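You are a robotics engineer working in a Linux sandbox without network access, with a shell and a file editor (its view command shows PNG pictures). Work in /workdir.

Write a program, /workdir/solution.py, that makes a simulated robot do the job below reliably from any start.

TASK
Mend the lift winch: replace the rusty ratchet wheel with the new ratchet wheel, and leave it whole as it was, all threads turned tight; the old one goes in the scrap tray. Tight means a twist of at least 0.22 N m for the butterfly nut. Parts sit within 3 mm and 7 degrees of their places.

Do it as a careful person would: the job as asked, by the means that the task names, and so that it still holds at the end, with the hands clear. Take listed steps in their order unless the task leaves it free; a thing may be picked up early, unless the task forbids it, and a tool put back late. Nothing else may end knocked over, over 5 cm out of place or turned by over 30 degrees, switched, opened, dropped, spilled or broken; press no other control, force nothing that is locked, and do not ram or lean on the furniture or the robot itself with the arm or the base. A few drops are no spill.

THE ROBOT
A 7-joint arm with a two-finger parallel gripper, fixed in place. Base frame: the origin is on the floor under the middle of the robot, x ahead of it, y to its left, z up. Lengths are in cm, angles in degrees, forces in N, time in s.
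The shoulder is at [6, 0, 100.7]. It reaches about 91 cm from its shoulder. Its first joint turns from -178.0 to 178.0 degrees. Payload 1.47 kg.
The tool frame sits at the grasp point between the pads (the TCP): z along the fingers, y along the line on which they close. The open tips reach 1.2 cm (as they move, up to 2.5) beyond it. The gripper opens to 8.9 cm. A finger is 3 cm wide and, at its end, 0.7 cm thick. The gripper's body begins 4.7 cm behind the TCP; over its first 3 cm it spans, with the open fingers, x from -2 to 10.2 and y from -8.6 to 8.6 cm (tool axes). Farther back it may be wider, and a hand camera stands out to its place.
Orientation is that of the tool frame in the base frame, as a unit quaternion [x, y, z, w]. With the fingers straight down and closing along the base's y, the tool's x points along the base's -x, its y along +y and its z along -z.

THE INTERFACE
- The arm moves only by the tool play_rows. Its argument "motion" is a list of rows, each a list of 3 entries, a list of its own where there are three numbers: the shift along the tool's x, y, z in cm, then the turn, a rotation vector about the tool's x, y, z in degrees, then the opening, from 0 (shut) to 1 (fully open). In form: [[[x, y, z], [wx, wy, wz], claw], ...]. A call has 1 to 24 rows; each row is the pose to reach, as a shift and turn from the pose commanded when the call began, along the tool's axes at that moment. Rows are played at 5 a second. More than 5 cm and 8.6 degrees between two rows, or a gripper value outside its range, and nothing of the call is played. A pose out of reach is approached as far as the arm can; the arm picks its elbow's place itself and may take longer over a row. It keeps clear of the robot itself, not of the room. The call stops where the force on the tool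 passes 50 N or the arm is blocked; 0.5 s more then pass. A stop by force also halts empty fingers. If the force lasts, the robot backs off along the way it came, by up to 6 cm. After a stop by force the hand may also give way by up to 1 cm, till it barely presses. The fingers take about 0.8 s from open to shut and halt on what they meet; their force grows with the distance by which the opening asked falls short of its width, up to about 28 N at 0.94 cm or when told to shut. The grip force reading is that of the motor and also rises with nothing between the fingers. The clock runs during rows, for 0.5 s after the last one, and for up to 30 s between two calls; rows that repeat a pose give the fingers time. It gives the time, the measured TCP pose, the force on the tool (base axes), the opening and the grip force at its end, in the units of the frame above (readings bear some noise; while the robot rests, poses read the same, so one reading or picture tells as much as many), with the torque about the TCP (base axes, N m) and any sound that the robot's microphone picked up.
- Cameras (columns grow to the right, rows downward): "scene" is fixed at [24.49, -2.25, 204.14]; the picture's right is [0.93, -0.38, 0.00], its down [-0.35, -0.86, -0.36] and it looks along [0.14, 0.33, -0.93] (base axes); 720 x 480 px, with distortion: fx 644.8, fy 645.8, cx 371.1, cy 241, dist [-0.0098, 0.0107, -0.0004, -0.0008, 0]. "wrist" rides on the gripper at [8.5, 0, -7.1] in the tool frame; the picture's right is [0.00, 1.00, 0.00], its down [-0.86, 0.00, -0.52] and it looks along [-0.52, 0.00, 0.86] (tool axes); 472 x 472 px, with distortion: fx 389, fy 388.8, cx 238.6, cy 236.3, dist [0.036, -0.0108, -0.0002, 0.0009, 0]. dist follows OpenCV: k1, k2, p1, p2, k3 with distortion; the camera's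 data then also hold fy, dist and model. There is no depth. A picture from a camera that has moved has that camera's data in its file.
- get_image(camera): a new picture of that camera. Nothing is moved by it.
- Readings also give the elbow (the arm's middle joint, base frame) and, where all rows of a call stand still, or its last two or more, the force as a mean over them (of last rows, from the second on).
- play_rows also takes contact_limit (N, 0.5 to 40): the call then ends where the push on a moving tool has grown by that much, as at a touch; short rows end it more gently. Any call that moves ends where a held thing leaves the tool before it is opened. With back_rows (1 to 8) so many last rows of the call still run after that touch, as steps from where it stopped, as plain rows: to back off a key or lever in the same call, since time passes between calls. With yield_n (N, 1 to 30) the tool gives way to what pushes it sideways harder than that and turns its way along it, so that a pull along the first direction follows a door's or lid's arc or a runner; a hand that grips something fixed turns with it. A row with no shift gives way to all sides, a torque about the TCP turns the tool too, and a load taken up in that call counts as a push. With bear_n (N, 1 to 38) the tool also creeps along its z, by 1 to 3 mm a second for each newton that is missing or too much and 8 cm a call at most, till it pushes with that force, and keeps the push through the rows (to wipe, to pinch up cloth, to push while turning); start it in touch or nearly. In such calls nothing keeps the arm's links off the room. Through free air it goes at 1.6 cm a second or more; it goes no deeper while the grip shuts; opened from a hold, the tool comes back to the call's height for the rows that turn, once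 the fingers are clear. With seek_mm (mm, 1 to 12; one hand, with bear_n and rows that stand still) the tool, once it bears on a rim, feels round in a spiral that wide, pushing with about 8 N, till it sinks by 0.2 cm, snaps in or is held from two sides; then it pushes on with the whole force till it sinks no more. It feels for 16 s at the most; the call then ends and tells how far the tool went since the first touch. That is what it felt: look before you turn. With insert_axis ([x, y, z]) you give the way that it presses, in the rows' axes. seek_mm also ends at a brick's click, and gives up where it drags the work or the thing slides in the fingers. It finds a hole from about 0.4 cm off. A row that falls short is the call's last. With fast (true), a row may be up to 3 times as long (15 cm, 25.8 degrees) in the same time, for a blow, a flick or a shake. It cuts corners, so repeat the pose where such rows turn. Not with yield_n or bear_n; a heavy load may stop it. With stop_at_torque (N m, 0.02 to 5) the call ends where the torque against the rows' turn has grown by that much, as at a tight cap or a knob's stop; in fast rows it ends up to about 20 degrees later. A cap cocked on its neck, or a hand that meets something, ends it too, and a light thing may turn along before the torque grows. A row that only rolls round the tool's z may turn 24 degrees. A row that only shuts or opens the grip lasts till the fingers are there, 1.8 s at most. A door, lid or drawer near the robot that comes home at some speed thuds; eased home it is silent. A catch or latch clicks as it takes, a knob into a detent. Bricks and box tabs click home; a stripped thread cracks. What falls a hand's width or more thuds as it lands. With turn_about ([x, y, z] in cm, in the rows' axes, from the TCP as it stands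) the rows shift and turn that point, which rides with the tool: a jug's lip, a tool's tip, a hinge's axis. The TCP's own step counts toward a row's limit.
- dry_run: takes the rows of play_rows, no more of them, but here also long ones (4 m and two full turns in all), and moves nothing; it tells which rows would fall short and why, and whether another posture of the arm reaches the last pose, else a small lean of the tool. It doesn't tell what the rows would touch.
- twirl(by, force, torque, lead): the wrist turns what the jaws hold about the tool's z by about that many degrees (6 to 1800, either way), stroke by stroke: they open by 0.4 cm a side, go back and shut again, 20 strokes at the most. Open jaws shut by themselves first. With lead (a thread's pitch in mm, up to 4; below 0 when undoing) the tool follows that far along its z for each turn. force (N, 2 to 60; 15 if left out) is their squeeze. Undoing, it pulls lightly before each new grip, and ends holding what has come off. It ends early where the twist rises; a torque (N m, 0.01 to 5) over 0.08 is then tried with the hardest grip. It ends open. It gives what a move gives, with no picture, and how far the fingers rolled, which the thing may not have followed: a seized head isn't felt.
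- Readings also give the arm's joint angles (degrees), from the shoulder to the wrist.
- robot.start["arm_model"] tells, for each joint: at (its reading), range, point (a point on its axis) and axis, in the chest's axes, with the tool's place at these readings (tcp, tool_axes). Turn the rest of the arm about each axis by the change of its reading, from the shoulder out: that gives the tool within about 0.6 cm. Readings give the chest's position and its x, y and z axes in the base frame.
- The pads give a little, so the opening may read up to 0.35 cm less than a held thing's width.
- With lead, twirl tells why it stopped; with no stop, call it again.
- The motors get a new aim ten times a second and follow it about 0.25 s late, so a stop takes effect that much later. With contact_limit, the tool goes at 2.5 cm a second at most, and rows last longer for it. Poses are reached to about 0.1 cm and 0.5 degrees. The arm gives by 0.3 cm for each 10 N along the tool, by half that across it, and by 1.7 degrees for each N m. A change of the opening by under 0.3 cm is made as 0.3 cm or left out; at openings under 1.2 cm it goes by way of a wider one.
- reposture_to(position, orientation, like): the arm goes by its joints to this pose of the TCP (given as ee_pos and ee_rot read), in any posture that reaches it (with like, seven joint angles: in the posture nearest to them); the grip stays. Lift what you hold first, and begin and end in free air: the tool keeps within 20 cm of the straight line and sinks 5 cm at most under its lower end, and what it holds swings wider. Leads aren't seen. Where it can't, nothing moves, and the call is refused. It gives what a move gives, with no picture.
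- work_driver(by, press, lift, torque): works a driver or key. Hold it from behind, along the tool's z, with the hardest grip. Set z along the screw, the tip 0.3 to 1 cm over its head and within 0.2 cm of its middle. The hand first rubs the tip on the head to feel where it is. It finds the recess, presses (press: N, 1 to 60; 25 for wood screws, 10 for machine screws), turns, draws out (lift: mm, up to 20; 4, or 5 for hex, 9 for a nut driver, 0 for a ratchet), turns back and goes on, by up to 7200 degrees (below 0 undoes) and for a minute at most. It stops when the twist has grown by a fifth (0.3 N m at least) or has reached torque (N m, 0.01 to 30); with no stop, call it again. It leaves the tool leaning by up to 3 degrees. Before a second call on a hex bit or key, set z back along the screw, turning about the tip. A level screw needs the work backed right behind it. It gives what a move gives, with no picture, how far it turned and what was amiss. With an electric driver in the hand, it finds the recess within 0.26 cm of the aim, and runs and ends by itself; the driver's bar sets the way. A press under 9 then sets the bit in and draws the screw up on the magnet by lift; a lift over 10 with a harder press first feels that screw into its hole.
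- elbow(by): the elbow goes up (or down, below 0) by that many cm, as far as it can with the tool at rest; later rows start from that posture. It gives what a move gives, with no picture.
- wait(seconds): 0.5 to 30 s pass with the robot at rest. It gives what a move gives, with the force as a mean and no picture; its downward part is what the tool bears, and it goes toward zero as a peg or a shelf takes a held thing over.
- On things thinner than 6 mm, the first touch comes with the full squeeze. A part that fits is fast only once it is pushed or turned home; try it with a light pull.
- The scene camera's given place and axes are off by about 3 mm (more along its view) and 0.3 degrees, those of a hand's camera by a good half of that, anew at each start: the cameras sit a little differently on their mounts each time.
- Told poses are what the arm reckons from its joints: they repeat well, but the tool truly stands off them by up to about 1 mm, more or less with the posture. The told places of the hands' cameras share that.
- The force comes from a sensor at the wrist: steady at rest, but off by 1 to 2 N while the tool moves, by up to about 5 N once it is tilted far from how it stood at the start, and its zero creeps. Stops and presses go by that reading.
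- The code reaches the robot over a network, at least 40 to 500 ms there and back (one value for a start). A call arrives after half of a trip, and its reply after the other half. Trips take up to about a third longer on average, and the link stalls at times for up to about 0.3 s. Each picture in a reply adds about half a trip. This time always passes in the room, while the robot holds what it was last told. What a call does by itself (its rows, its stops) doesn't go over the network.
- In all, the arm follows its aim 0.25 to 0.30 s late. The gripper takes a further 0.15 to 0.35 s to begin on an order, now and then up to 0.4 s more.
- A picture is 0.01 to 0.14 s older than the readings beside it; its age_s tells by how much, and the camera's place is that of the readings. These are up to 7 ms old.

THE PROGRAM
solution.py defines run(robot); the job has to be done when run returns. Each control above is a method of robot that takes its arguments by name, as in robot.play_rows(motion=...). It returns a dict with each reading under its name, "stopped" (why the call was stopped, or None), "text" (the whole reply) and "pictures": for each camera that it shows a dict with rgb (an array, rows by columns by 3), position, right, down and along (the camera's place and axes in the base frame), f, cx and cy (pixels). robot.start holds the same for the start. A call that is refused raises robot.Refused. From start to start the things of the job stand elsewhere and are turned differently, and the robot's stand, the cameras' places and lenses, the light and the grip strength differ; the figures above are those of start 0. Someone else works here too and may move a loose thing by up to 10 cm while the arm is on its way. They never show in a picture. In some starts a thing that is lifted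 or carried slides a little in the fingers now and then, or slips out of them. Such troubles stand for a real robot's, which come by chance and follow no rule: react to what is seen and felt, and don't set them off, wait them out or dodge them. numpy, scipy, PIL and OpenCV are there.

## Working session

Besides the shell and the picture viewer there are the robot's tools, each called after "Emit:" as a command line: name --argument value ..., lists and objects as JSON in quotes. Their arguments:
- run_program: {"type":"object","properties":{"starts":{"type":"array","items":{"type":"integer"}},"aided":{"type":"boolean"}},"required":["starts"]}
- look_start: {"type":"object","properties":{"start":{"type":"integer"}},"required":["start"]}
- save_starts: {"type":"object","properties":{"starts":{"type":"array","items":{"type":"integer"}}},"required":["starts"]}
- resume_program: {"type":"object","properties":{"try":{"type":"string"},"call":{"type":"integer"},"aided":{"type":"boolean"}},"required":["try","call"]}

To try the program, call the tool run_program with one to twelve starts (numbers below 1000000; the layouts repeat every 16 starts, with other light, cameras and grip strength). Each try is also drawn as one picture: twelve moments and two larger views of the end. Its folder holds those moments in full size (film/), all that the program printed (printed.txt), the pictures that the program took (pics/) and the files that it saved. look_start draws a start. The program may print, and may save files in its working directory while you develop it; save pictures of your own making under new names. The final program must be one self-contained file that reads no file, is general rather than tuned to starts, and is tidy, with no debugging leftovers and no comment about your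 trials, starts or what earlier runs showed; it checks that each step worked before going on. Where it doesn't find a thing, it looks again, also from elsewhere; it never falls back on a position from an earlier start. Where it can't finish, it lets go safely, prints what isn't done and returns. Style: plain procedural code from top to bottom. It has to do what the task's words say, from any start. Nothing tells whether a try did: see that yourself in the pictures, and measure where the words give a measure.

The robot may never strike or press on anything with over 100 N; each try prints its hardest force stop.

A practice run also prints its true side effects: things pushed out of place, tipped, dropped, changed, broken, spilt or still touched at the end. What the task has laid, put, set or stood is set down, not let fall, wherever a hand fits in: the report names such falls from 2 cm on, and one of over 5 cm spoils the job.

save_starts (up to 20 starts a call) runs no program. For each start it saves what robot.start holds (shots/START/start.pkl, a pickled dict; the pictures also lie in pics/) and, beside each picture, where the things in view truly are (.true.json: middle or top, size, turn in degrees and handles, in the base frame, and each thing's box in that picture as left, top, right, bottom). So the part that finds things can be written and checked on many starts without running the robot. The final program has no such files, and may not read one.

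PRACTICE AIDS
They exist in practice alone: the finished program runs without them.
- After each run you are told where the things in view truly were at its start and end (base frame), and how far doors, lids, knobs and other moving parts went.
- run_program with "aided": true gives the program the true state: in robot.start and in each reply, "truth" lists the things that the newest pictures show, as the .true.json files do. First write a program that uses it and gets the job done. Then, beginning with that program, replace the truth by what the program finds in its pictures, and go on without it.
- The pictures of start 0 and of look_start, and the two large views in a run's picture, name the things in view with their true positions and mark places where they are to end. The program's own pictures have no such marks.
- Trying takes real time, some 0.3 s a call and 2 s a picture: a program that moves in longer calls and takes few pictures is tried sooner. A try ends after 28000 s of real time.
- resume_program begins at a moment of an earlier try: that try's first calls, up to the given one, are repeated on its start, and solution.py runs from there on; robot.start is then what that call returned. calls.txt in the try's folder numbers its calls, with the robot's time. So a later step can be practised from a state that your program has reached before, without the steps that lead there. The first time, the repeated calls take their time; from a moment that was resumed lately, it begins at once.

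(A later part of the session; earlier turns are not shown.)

View /workdir/dev/v.png

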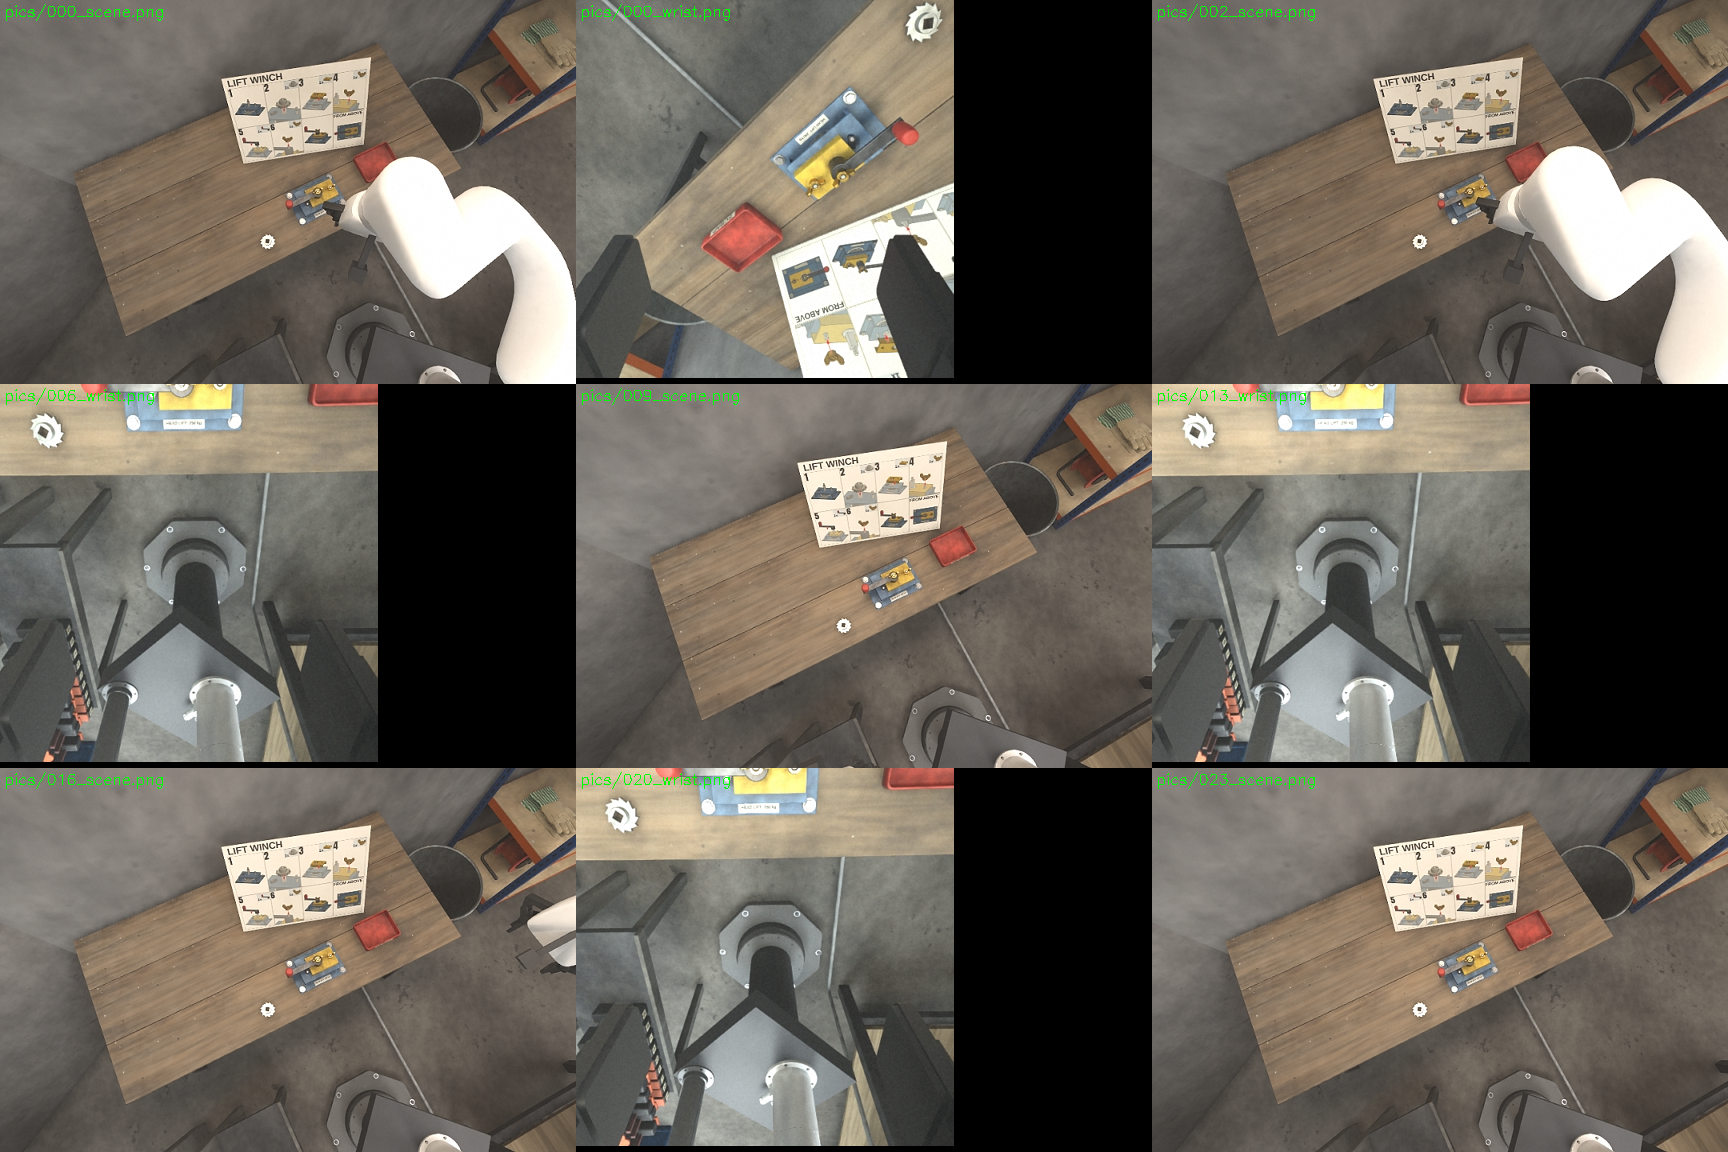

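```bash
cd /workdir; f(){ awk "/$2/{f=1} f" runs/$1/log.txt | grep -v "^   \[v\|^hunt\|^draw\|^wings\|^  File\|^    " | cut -c1-230 | head -$3; echo; }; f 019_start78 "===== install crank " 14; f 019_start79 "===== remove ratchet guard" 50;  f 019_start80 "===== remove ratchet guard" 40; for r in runs/01[6-9]*; do head -1 $r/plays.txt | grep -o "p=\[[^]]*\]"; done | tr '\n' ' '
```

```text
===== install crank 650.8
close crank 0 [41.94 58.97 74.36] ypr [ 45.4 -12.8  -0. ] 0.84 [([38.3, 55.2, 76.5], 45.0, 13)]
held crank was [ 3.9  -0.    3.78] ypr [   0.    -0.2 -180. ] now [3.93 0.02 3.59] ypr [   0.1    0.6 -180. ] 0.83 [([42.1, 54.2, 89.6], -45.0, 0)]
DROP crank [-0.  -0.  11.2] plain 666.8
   !! 670.9 heard: thud, thud, thud
Beginning the step anew: the crank slipped out of the fingers.
askew crank [60.47 35.82 74.25] ypr [ 65.4 -14.9   4.9] 0.38 [([78.6, 61.0, 1.3], -39.0, 90)]
askew crank [57.32 34.17 74.93] ypr [ 89.5 -24.7  26.5] 0.43 [([78.6, 61.0, 1.3], -39.0, 90)]
askew crank [58.16 40.05 72.54] ypr [ 129.    22.2 -103.7] 0.36 [([78.6, 61.0, 1.3], -39.0, 90)]
askew crank None 0.0 [([78.6, 61.0, 1.3], -39.0, 90)]
askew crank None 0.0 [([78.6, 61.0, 1.3], -39.0, 90)]
askew crank None 0.0 [([78.6, 61.0, 1.3], -39.0, 90)]
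askew crank [71.22 26.63 75.19] ypr [-45.   -2.3 100.5] 0.42 [([78.6, 61.0, 1.3], -39.0, 90)]
askew crank None 0.0 [([78.6, 61.0, 1.3], -39.0, 90)]

===== remove ratchet guard 402.7
DROP ratchet guard [-20.    0.1   9.2] plain 419.6
Beginning the step anew: the ratchet guard slipped out of the fingers.
askew ratchet guard [59.09 28.27 76.05] ypr [-117.3   -0.1 -179.8] 0.93 [([58.3, 26.9, 74.9], -117.0, 180)]
pinch ratchet guard [59.1  22.29 77.36] ypr [-117.3   25.   180. ] 0.3 in hand [-2.06  2.75  4.34] [ 0.  89.9] 74 [ 0. -0.  1.]
close ratchet guard 4 [59.07 28.28 75.91] ypr [-117.2   -0.2 -179.5] 0.92 [([58.3, 26.9, 74.9], -117.0, 180)]
DROP ratchet guard [-22.  -10.8   9.5] pinch 465.9
Beginning the step anew: the ratchet guard slipped out of the fingers.
askew ratchet guard [59.41 22.56 76.03] ypr [ -5.1   0.1 180. ] 0.98 [([60.9, 22.5, 74.9], -5.0, 180)]
pinch ratchet guard [61.35 25.15 77.32] ypr [ -5.1  25.  180. ] 0.3 in hand [1.2  2.75 2.8 ] [ 0.  90.1] 75 [0. 0. 1.]
close ratchet guard 4 [59.4  22.56 76.01] ypr [  -5.1    0.  -179.6] 0.95 [([60.9, 22.5, 74.9], -5.0, 180)]
held ratchet guard was [-0.99  2.75  1.84] ypr [ 0.  24.8 -0. ] now [-1.    2.69  1.84] ypr [ 0.1 24.8 -0. ] 0.22 [([65.2, 32.3, 81.0], -66.0, 91)]
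still free 0 0
lay ratchet guard True 3.568006415412839 [([65.2, 32.3, 78.6], -70.0, 91)]
held ratchet guard was [-0.99  2.75  1.84] ypr [ 0.  24.8 -0. ] now [-1.04  2.79  1.51] ypr [-1.4  1.7  0. ] 0.35 [([62.8, 37.4, 81.0], -69.0, 91)]
still free 0 0
lay ratchet guard True 3.547988578018405 [([62.8, 37.4, 78.6], -68.0, 90)]
held ratchet guard was [-0.99  2.75  1.84] ypr [ 0.  24.8 -0. ] now [-0.98  2.72  1.84] ypr [-0.3 24.8 -0. ] 0.27 [([63.5, 28.2, 81.0], -76.0, 90)]
still free 0 0
lay ratchet guard True 3.5380927839475476 [([63.6, 28.1, 78.6], -88.0, 90)]
held ratchet guard was [-0.99  2.75  1.84] ypr [ 0.  24.8 -0. ] now [-1.05  2.71  1.84] ypr [ 0.2 24.8 -0. ] 0.19 [([62.0, 31.1, 81.1], -69.0, 91)]
still free 0 0
lay ratchet guard True 3.558106349116443 [([62.0, 31.1, 78.6], -68.0, 91)]
held ratchet guard was [-0.99  2.75  1.84] ypr [ 0.  24.8 -0. ] now [-1.02  2.68  1.84] ypr [ 0.5 24.8 -0. ] 0.24 [([61.3, 24.4, 81.0], -73.0, 91)]
still free 0 0
lay ratchet guard True 3.558068364088186 [([61.3, 24.4, 78.6], -70.0, 91)]
Traceback (most recent call last):
<run_path>.Trouble: the ratchet guard can't be laid down
Stopped: the ratchet guard can't be laid down. Not done: remove the ratchet guard, remove the rusty wheel, install the new wheel, install the ratchet guard, install the guard's nut, install the crank, install the crank's nut.
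   !! 556.5 out of reach, approached as far as the arm can: row 21 (row 21: the arm is stretched; short by 0.7 cm and 6.0 degrees)
held ratchet guard was [-0.99  2.75  1.84] ypr [ 0.  24.8 -0. ] now [-0.99  2.86  1.82] ypr [ 0.2 24.7 -0. ] 0.33 [([51.8, 44.7, 81.1], 144.0, 90)]
still free 0 0
   !! 558.1 out of reach, approached as far as the arm can: row 1 (row 1: the arm is stretched; short by 1.0 cm and 7.0 degrees)
   !! 559.3 out of reach, approached as far as the arm can: row 2 (row 2: the arm is stretched; short by 0.4 cm and 0.0 degrees)
   !! 560.2 out of reach, approached as far as the arm can: row 1 (row 1: the arm is stretched; short by 3.4 cm and 5.0 degrees)
lay ratchet guard False 5.6280669635059155 [([51.4, 44.7, 80.7], -171.0, 90)]
   !! 561.2 out of reach, approached as far as the arm can: row 1 (row 1: the arm is stretched; short by 0.8 cm and 7.0 degrees)
   !! 566.8 the forearm leant on something, up to 8 N
held ratchet guard was [-0.99  2.75  1.84] ypr [ 0.  24.8 -0. ] now [-0.96  2.7   1.84] ypr [ 0.1 24.8 -0. ] 0.15 [([61.6, 43.6, 81.0], -26.0, 91)]
still free 0 0
lay ratchet guard True 3.5581441879753157 [([61.6, 43.6, 78.6], -48.0, 90)]
held ratchet guard was [-0.99  2.75  1.84] ypr [ 0.  24.8 -0. ] now [-1.02  2.7   1.84] ypr [ 0.5 24.8 -0. ] 0.2 [([63.8, 36.5, 81.0], -33.0, 91)]
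still free 0 0
lay ratchet guard True 3.5881664002317564 [([63.7, 36.5, 78.6], -50.0, 90)]
held ratchet guard was [-0.99  2.75  1.84] ypr [ 0.  24.8 -0. ] now [-0.93  2.74  2.38] ypr [-0.3 56.1 -0. ] 0.31 [([64.2, 29.0, 81.1], -5.0, 90)]
still free 0 0
lay ratchet guard True 3.5380676765098684 [([64.2, 29.0, 78.6], -55.0, 90)]
held ratchet guard was [-0.99  2.75  1.84] ypr [ 0.  24.8 -0. ] now [-0.95  2.69  1.84] ypr [ 0.2 24.8 -0. ] 0.15 [([61.0, 37.6, 81.0], -15.0, 90)]
still free 0 0
lay ratchet guard True 3.568066473390701 [([61.0, 37.6, 78.6], -60.0, 90)]

===== remove ratchet guard 312.1
DROP ratchet guard [-0.   0.   9.2] plain 323.2
Beginning the step anew: the ratchet guard slipped out of the fingers.
askew ratchet guard [37.49 40.21 78.  ] ypr [-44.7  -0.2  -0.3] 0.97 [([38.6, 39.1, 78.9], -45.0, 0)]
close ratchet guard 4 [37.51 40.22 78.02] ypr [-44.7  -0.4   0. ] 0.97 [([38.6, 39.1, 78.9], -45.0, 0)]
DROP ratchet guard [-3.5  4.  11.1] plain 367.6
Beginning the step anew: the ratchet guard slipped out of the fingers.
askew ratchet guard [46.83 54.52 76.57] ypr [-51.8   0.5 163.3] 0.79 [([47.5, 53.1, 75.6], -52.0, 167)]
pinch ratchet guard [48.08 48.4  78.61] ypr [-51.6  33.  180. ] 0.3 in hand [-1.3  -2.31  5.29] [ 0.  87.6] 74 [0. 0. 1.]
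close ratchet guard 4 [46.74 54.45 76.49] ypr [-51.9   0.1 167.3] 0.83 [([47.5, 53.1, 75.6], -52.0, 167)]
no grip ratchet guard True t=404.1 p=[47.91,48.23,79.38] yaw=-49.0 F=[-0.1,0.1,0.7] T=[-0.03,-0.03,0.07] op=1.92 j=[57,46,-24,87,60,62,55]
Beginning the step anew: the fingers missed the ratchet guard.
askew ratchet guard [46.73 54.42 76.53] ypr [-52.    0.5 167.2] 0.92 [([47.5, 53.1, 75.6], -52.0, 167)]
pinch ratchet guard [48.2  48.5  78.34] ypr [-58.4  32.4 168.1] 0.3 in hand [-1.63 -2.69  4.77] [ 0.  87.5] 73 [0.14 0.11 0.98]
close ratchet guard 4 [46.73 54.4  76.48] ypr [-52.1   0.4 167.6] 0.92 [([47.5, 53.1, 75.6], -52.0, 167)]
no grip ratchet guard True t=445.5 p=[48.2,48.56,79.07] yaw=-58.0 F=[-0.4,0.0,1.4] T=[-0.03,-0.09,0.06] op=1.88 j=[52,56,-22,69,53,78,70]
Beginning the step anew: the fingers missed the ratchet guard.
askew ratchet guard [46.74 54.43 76.5 ] ypr [-52.2   0.5 166.9] 0.91 [([47.5, 53.1, 75.6], -52.0, 167)]
pinch ratchet guard [48.19 48.5  78.33] ypr [-58.5  32.4 168.1] 0.3 in hand [-1.63 -2.69  4.79] [ 0.  87.5] 73 [0.14 0.11 0.98]
close ratchet guard 4 [46.74 54.42 76.51] ypr [-52.2   0.1 167.5] 0.92 [([47.5, 53.1, 75.6], -52.0, 167)]
no grip ratchet guard True t=488.1 p=[48.27,48.53,79.04] yaw=-58.5 F=[-0.3,-0.2,1.2] T=[-0.01,-0.06,0.07] op=1.92 j=[51,56,-22,68,52,77,71]
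Beginning the step anew: the fingers missed the ratchet guard.
askew ratchet guard [46.73 54.44 76.53] ypr [-52.2   0.4 167.2] 0.92 [([47.5, 53.1, 75.6], -52.0, 167)]
pinch ratchet guard [48.19 48.51 78.35] ypr [-58.5  32.4 168.1] 0.3 in hand [-1.63 -2.69  4.78] [ 0.  87.5] 73 [0.14 0.11 0.98]
close ratchet guard 4 [46.74 54.43 76.5 ] ypr [-52.2   0.1 167.4] 0.92 [([47.5, 53.1, 75.6], -52.0, 167)]
no grip ratchet guard True t=531.0 p=[48.26,48.6,79.07] yaw=-58.6 F=[-0.4,-0.4,1.5] T=[0.01,-0.05,0.06] op=1.92 j=[50,56,-20,68,51,78,72]
Beginning the step anew: the fingers missed the ratchet guard.
askew ratchet guard [46.74 54.45 76.54] ypr [-52.2   0.7 166.9] 0.92 [([47.5, 53.1, 75.6], -52.0, 167)]
pinch ratchet guard [48.19 48.52 78.35] ypr [-58.5  32.4 168.1] 0.3 in hand [-1.64 -2.69  4.78] [ 0.  87.7] 73 [0.14 0.11 0.98]
close ratchet guard 4 [46.74 54.43 76.5 ] ypr [-52.1   0.2 167.2] 0.92 [([47.5, 53.1, 75.6], -52.0, 167)]
no grip ratchet guard True t=574.5 p=[48.29,48.6,79.05] yaw=-58.1 F=[-0.1,0.0,0.8] T=[0.0,-0.03,0.07] op=1.92 j=[50,56,-19,68,50,77,72]
Beginning the step anew: the fingers missed the ratchet guard.
askew ratchet guard [46.71 54.43 76.47] ypr [-52.2   0.2 167.7] 0.91 [([47.5, 53.1, 75.6], -52.0, 167)]
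pinch ratchet guard [48.16 48.5  78.29] ypr [-58.6  32.4 168.1] 0.3 in hand [-1.63 -2.7   4.77] [ 0.  87.2] 73 [0.14 0.11 0.98]
close ratchet guard 4 [46.72 54.42 76.5 ] ypr [-52.3   0.  168.3] 0.93 [([47.5, 53.1, 75.6], -52.0, 167)]
no grip ratchet guard True t=617.9 p=[48.21,48.55,79.02] yaw=-58.2 F=[-0.3,-0.1,1.0] T=[0.02,-0.07,0.05] op=1.88 j=[50,55,-19,69,51,76,71]
Beginning the step anew: the fingers missed the ratchet guard.
askew ratchet guard [46.73 54.45 76.49] ypr [-52.4   0.7 167.7] 0.93 [([47.5, 53.1, 75.6], -52.0, 167)]
pinch ratchet guard [48.16 48.51 78.25] ypr [-58.7  32.4 168.1] 0.3 in hand [-1.66 -2.7   4.74] [ 0.  87.7] 73 [0.14 0.11 0.98]
close ratchet guard 4 [46.73 54.46 76.46] ypr [-52.2   0.2 166.8] 0.91 [([47.5, 53.1, 75.6], -52.0, 167)]

p=[35.43,29.68,114.22] p=[36.66,-0.37,117.51] p=[36.94,0.74,112.16] p=[39.09,17.73,108.54] p=[37.12,2.78,110.24] p=[11.3,-36.36,115.32] p=[39.92,4.37,115.16] p=[34.84,15.37,111.31] p=[37.35,-2.65,117.24] p=[24.84,40.45,116.97] p=[2.94,49.78,117.0] p=[42.67,-32.12,107.5] p=[37.57,11.05,115.86] p=[8.89,48.78,108.96] p=[28.46,39.47,113.26] p=[26.15,40.14,109.54] p=[29.87,38.22,107.69] p=[33.95,31.46,117.02] p=[44.87,-11.21,116.82] p=[9.81,38.91,110.4] p=[29.48,41.28,108.02] p=[45.46,8.39,111.26] p=[37.21,11.46,116.34] p=[39.99,-23.12,113.95] p=[37.18,-4.78,114.52] p=[30.49,38.83,109.02] p=[28.75,-35.64,109.31] p=[28.04,34.27,107.88] p=[34.56,9.83,117.74] p=[21.55,37.01,116.03] p=[40.01,29.46,116.81] p=[32.65,39.52,107.62] p=[36.42,14.44,112.39] p=[35.74,1.19,114.79] p=[40.9,18.58,111.95] p=[41.72,32.63,111.34] p=[38.82,29.39,118.11] p=[36.01,-3.66,114.84] p=[13.64,34.18,118.21] p=[32.36,-41.48,107.63] p=[6.55,44.67,112.82] p=[8.5,36.76,112.0] p=[42.37,16.56,107.98] p=[33.95,-31.42,116.77] p=[13.59,33.36,114.48] p=[42.29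,8.02,117.43] p=[37.28,-21.7,116.71] p=[35.38,40.0,117.85] 
```

```bash
cd /workdir/dev && ls && wc -l core.py models.py find.py motion.py job.py && cat mk.py && cat core.py
```

```text
core.py
dbg.py
debug.py
drop.py
e1.py
e2.py
e3.py
ed.py
find.py
fix0.pkl
h.py
heldrows.pkl
helds.pkl
job.py
mk.py
models.py
mont.py
motion.py
old
scenes0.png
scenes1.png
scenes2.png
scenes3.png
sol.py
summ.py
t10.py
t11.py
t12.py
t13.py
t14.py
t15.py
t16.py
t17.py
t18.py
t19.py
t20.py
t21.py
t22.py
t23.py
t5.py
t8.py
t9.py
tl.py
v.png
v2.png
v3.png
  284 core.py
  142 models.py
  146 find.py
  235 motion.py
  908 job.py
 1715 total
import sys,re
final='final' in sys.argv
extra=[a for a in sys.argv[1:] if a.endswith('.py')]
s=''.join(open('/workdir/dev/'+f).read() for f in ['core.py','models.py','find.py','motion.py','job.py'])
if final: s=re.sub(r'(?m)^ *#DBG.*\n','',s)
else: s=s.replace('#DBG ','')+''.join(open('/workdir/dev/'+f).read() for f in ['debug.py']+extra)
open('/workdir/solution.py','w').write(s)
open('/workdir/dev/sol.py','w').write(s)
"""Mends the lift winch: takes it apart down to the rusty ratchet wheel, scraps that, fits the new
wheel and builds the winch up again. Lengths are in cm, angles in degrees, forces in N, twists in N m."""
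from functools import cache
from types import SimpleNamespace

import cv2
import numpy as np
from scipy.spatial.transform import Rotation

X, Y, Z = np.eye(3)


# ---------------------------------------------------------------- poses
# A pose is a 4 x 4 matrix.

def spin(vector):
    return Rotation.from_rotvec(np.asarray(vector, float), degrees=True).as_matrix()


def pose(place=(0, 0, 0), yaw=0.0, pitch=0.0, roll=0.0):
    out = np.eye(4)
    out[:3, :3] = spin(yaw * Z) @ spin(pitch * Y) @ spin(roll * X)
    out[:3, 3] = place
    return out


def hand(place, heading=0.0, pitch=0.0):
    """The tool pose with the fingers down and the camera's side toward the heading."""
    return pose(place, heading, pitch, 180)


def raised(frame, by):
    return pose(by * Z) @ frame


def inv(frame):
    return np.linalg.inv(frame)


def at(frame, points):
    return np.asarray(points, float) @ frame[:3, :3].T + frame[:3, 3]


def nudged(frame, step):
    """The pose shifted by step[:3] and turned about its own origin by step[3:] (outer axes)."""
    out = frame.copy()
    out[:3, :3] = spin(step[3:]) @ frame[:3, :3]
    out[:3, 3] += step[:3]
    return out


def yaw_of(frame):
    return np.degrees(np.arctan2(frame[1, 0], frame[0, 0]))


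def lean_of(frame):
    return np.degrees(np.arccos(np.clip(frame[2, 2], -1, 1)))


def apart(a, b):
    """The distance and the angle between two poses."""
    return np.linalg.norm(a[:3, 3] - b[:3, 3]), np.degrees(Rotation.from_matrix(a[:3, :3].T @ b[:3, :3]).magnitude())


def unit(vectors):
    return vectors / np.maximum(np.linalg.norm(vectors, axis=-1, keepdims=True), 1e-9)


def wrap(angle, period=360.0):
    return (angle + period / 2) % period - period / 2


# ---------------------------------------------------------------- shapes
# A shape has edge points with their directions, convex solids that hide things, and round posts
# whose outlines depend on the view.

def join(*shapes):
    return {'points': np.vstack([s['points'] for s in shapes]),
            'along': np.vstack([s['along'] for s in shapes]),
            'solids': [x for s in shapes for x in s['solids']],
            'posts': [x for s in shapes for x in s['posts']]}


def wire(corners, step=0.25, closed=True):
    corners = np.asarray(corners, float)
    points, along = [np.zeros((0, 3))], [np.zeros((0, 3))]
    for a, b in zip(corners if closed else corners[:-1], np.roll(corners, -1, axis=0)):
        length = np.linalg.norm(b - a)
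        n = max(1, round(length / step))
        points.append(a + np.outer((np.arange(n) + 0.5) / n, b - a))
        along.append(np.tile((b - a) / length, (n, 1)))
    return {'points': np.vstack(points), 'along': np.vstack(along), 'solids': [], 'posts': []}


def level(outline, z):
    return np.column_stack([outline, np.full(len(outline), z)])


def oblong(x0, x1, y0, y1):
    return np.array([[x0, y0], [x1, y0], [x1, y1], [x0, y1]], float)


def circle(x, y, radius, n=24):
    angle = (np.arange(n) + 0.5) * 2 * np.pi / n
    return np.column_stack([x + radius * np.cos(angle), y + radius * np.sin(angle)])


def solid(outline, z0, z1):
    """A convex upright prism (outline anticlockwise) that only hides; it adds no edges."""
    side = np.roll(outline, -1, axis=0) - outline
    normals = np.column_stack([side[:, 1], -side[:, 0]]) / np.linalg.norm(side, axis=1)[:, None]
    planes = np.vstack([np.column_stack([level(normals, 0), -np.sum(normals * outline, axis=1)]),
                        [0, 0, 1, -z1], [0, 0, -1, z0]])
    return dict(wire([]), solids=[planes])


def prism(outline, z0, z1, step=0.25):
    return join(solid(outline, z0, z1), wire(level(outline, z1), step), wire(level(outline, z0), step))


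def post(x, y, radius, z0, z1, n=24, foot=True):
    outline = circle(x, y, radius, n)
    rims = [wire(level(outline, z), 9) for z in ([z0, z1] if foot else [z1])]
    sides = dict(wire([]), posts=[(np.array([x, y, z0], float), np.array([x, y, z1], float), radius)])
    return join(solid(outline, z0, z1), sides, *rims)


def moved(shape, frame):
    return {'points': at(frame, shape['points']), 'along': shape['along'] @ frame[:3, :3].T,
            'solids': [planes @ inv(frame) for planes in shape['solids']],
            'posts': [(at(frame, a), at(frame, b), radius) for a, b, radius in shape['posts']]}


def hidden(points, eye, solids, skin=0.04):
    out = np.zeros(len(points), bool)
    for planes in solids:
        height = points @ planes[:, :3].T + planes[:, 3] + skin
        rate = (eye - points) @ planes[:, :3].T
        cross = -height / np.where(np.abs(rate) < 1e-9, 1e-9, rate)
        enter = np.where(rate <= -1e-9, cross, 0).max(axis=1)
        leave = np.where(rate > -1e-9, cross, 1).min(axis=1)
        out |= np.maximum(enter, 0) < np.minimum(leave, 1)
    return out


def visible_edges(shape, eye):
    """The shape's edge points that show from an eye, and their directions."""
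    lines = [shape]
    for a, b, radius in shape['posts']:
        axis = unit(b - a)
        out = eye - a - axis * (axis @ (eye - a))
        near = radius / max(np.linalg.norm(out), 1e-9)
        for side in (-1, 1) if near < 0.5 else ():
            offset = radius * (near * unit(out) + side * np.sqrt(1 - near ** 2) * np.cross(axis, unit(out)))
            lines.append(wire([a + offset, b + offset], 0.2, closed=False))
    points, along = (np.vstack([line[key] for line in lines]) for key in ('points', 'along'))
    keep = (np.abs(np.sum(along * unit(eye - points), axis=1)) < 0.96) & ~hidden(points, eye, shape['solids'])
    return points[keep], along[keep]


def fingers(opening):
    """The gripper in the tool frame, a little oversize, as something that hides."""
    half, tip = opening / 2, tip_depth(opening)
    parts = []
    for side in (-1, 1):
        for width, thick, z0, z1 in ((1.62, 0.85, tip - 2.0, tip + 0.12), (1.7, 1.5, tip - 4.2, tip - 1.55),
                                     (2.0, 2.6, tip - 9.0, tip - 3.5)):
            y0, y1 = sorted([side * (half - 0.1), side * (half + thick)])
            parts.append(solid(oblong(-width, width, y0, y1), z0, z1))
    return join(*parts)


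def tip_depth(opening):
    """How far the finger tips reach beyond the TCP."""
    return float(np.interp(opening, [0, 0.8, 1.8, 2.7, 3.6, 4.4, 5.3, 7.1, 8.9],
                           [2.45, 2.5, 2.52, 2.51, 2.45, 2.38, 2.25, 1.85, 1.24]))


# ---------------------------------------------------------------- pictures

def make_view(picture, fix=np.eye(4), screen=()):
    camera = pose(picture['position'])
    axes = np.column_stack([picture['right'], picture['down'], picture['along']])
    camera[:3, :3] = Rotation.from_matrix(axes).as_matrix()
    rgb = np.asarray(picture['rgb'], np.float32)
    return {'told': camera, 'camera': camera @ fix, 'screen': list(screen),
            'focal': np.array([picture['f'], picture.get('fy', picture['f'])]),
            'centre': np.array([picture['cx'], picture['cy']]),
            'dist': np.array(picture.get('dist', np.zeros(5)), float),
            'rgb': cv2.GaussianBlur(rgb, (0, 0), 0.8)}


def project(view, points, camera=None):
    local = at(inv(view['camera'] if camera is None else camera), points)
    depth = np.maximum(local[..., 2], 0.5)
    x, y = np.clip(local[..., 0] / depth, -1.5, 1.5), np.clip(local[..., 1] / depth, -1.5, 1.5)
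    k1, k2, p1, p2, k3 = view['dist']
    r2 = x * x + y * y
    gain = 1 + r2 * (k1 + r2 * (k2 + r2 * k3))
    bent = np.stack([x * gain + 2 * p1 * x * y + p2 * (r2 + 2 * x * x),
                     y * gain + p1 * (r2 + 2 * y * y) + 2 * p2 * x * y], axis=-1)
    return bent * view['focal'] + view['centre']


def seen_from(view, frame):
    """The same view, told in the coordinates of another frame."""
    return dict(view, camera=inv(frame) @ view['camera'], screen=[planes @ frame for planes in view['screen']])


def in_frame(view, pixels, margin=3):
    rows, columns = view['rgb'].shape[:2]
    return np.all((pixels > margin) & (pixels < np.array([columns, rows]) - 1 - margin), axis=-1)


def sample(image, pixels):
    pixels = np.asarray(pixels, np.float32)
    return cv2.remap(image, pixels[..., 0], pixels[..., 1], cv2.INTER_LINEAR, borderMode=cv2.BORDER_REPLICATE)


def edges_in_view(view, shape, frame, cover=()):
    """The shape's edge points that the view can show: own coordinates, pixels and pixel normals."""
    points, along = visible_edges(shape, at(inv(frame), view['camera'][:3, 3]))
    world = at(frame, points)
    pixels = project(view, world)
    tangent = project(view, at(frame, points + 0.05 * along)) - pixels
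    keep = in_frame(view, pixels) & ~hidden(world, view['camera'][:3, 3], view['screen'] + list(cover))
    return points[keep], pixels[keep], unit(tangent[keep] @ [[0, 1], [-1, 0]])


def match_edges(view, pixels, normals, reach):
    """For each expected edge point: how far along its normal the picture's edge lies, and its strength."""
    offsets = np.arange(-reach - 1.5, reach + 1.51, 0.5)
    tangent = np.column_stack([normals[:, 1], -normals[:, 0]])
    profile = sum(sample(view['rgb'], pixels[:, None] + offsets[:, None] * normals[:, None] + k * tangent[:, None])
                  for k in (-1.2, 0, 1.2)) / 3
    slope = np.linalg.norm(profile[:, 2:] - profile[:, :-2], axis=2)
    slope /= 0.6 + profile.mean(axis=(1, 2))[:, None] / 250
    before, middle, after = slope[:, :-2], slope[:, 1:-1], slope[:, 2:]
    offsets = offsets[2:-2]
    worth = np.sqrt(middle) * ((middle >= before) & (middle > after)) * np.exp(-(offsets / reach) ** 2)
    rows, best = np.arange(len(pixels)), worth.argmax(axis=1)
    a, b, c = before[rows, best], middle[rows, best], after[rows, best]
    shift = offsets[best] + 0.25 * np.clip((c - a) / np.maximum(2 * b - a - c, 1e-6), -1, 1)
    return shift, np.where(worth[rows, best] > 0, np.clip((b - 2.0) / 6.0, 0, 1), 0)


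def fit(views, shape, frame, slack, reaches=(6, 4, 2.5, 1.5), cover=(), camera_slack=None):
    """Pulls a shape's pose onto the edges in the views.

    slack says how far each of the pose's six values may be off (0 holds it). With camera_slack the
    camera's place on its mount is fitted too, and the views are updated. Gives the pose and the share
    of the visible edge points that lie on an edge of the picture."""
    slack = np.concatenate([slack, np.zeros(6) if camera_slack is None else camera_slack]).astype(float)
    free = np.flatnonzero(slack)
    cameras = [view['camera'] for view in views]
    values = np.zeros(12)

    def misses(values, found):
        body, mount = nudged(frame, values[:6]), nudged(np.eye(4), values[6:])
        return np.concatenate([np.sum((project(views[k], at(body, points), cameras[k] @ mount) - goals) * normals, 1)
                               for k, points, goals, normals, _ in found])

    for reach in reaches:
        found = []
        for k, view in enumerate(views):
            points, pixels, normals = edges_in_view(view, shape, nudged(frame, values[:6]), cover)
            if len(points) >= 8:
                shift, strength = match_edges(view, pixels, normals, reach)
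                found.append((k, points, pixels + shift[:, None] * normals, normals, strength))
        if not found:
            return frame, 0.0
        strength = np.concatenate([f[4] for f in found])
        miss = misses(values, found)
        slopes = np.column_stack([(misses(values + 0.01 * np.eye(12)[i], found) - miss) / 0.01 for i in free])
        prior = np.diag((2.0 / slack[free]) ** 2)
        step = np.zeros(len(free))
        for width in np.geomspace(reach, max(0.2 * reach, 0.4), 8):
            weight = strength / (1 + ((miss + slopes @ step) / width) ** 2) ** 2
            step = -np.linalg.solve(slopes.T @ (weight[:, None] * slopes) + prior,
                                    slopes.T @ (weight * miss) + prior @ values[free])
        values[free] += step
        for view, camera in zip(views, cameras):
            view['camera'] = camera @ nudged(np.eye(4), values[6:])
    return nudged(frame, values[:6]), float(np.mean(strength * (np.abs(misses(values, found)) < 1.0)))
```

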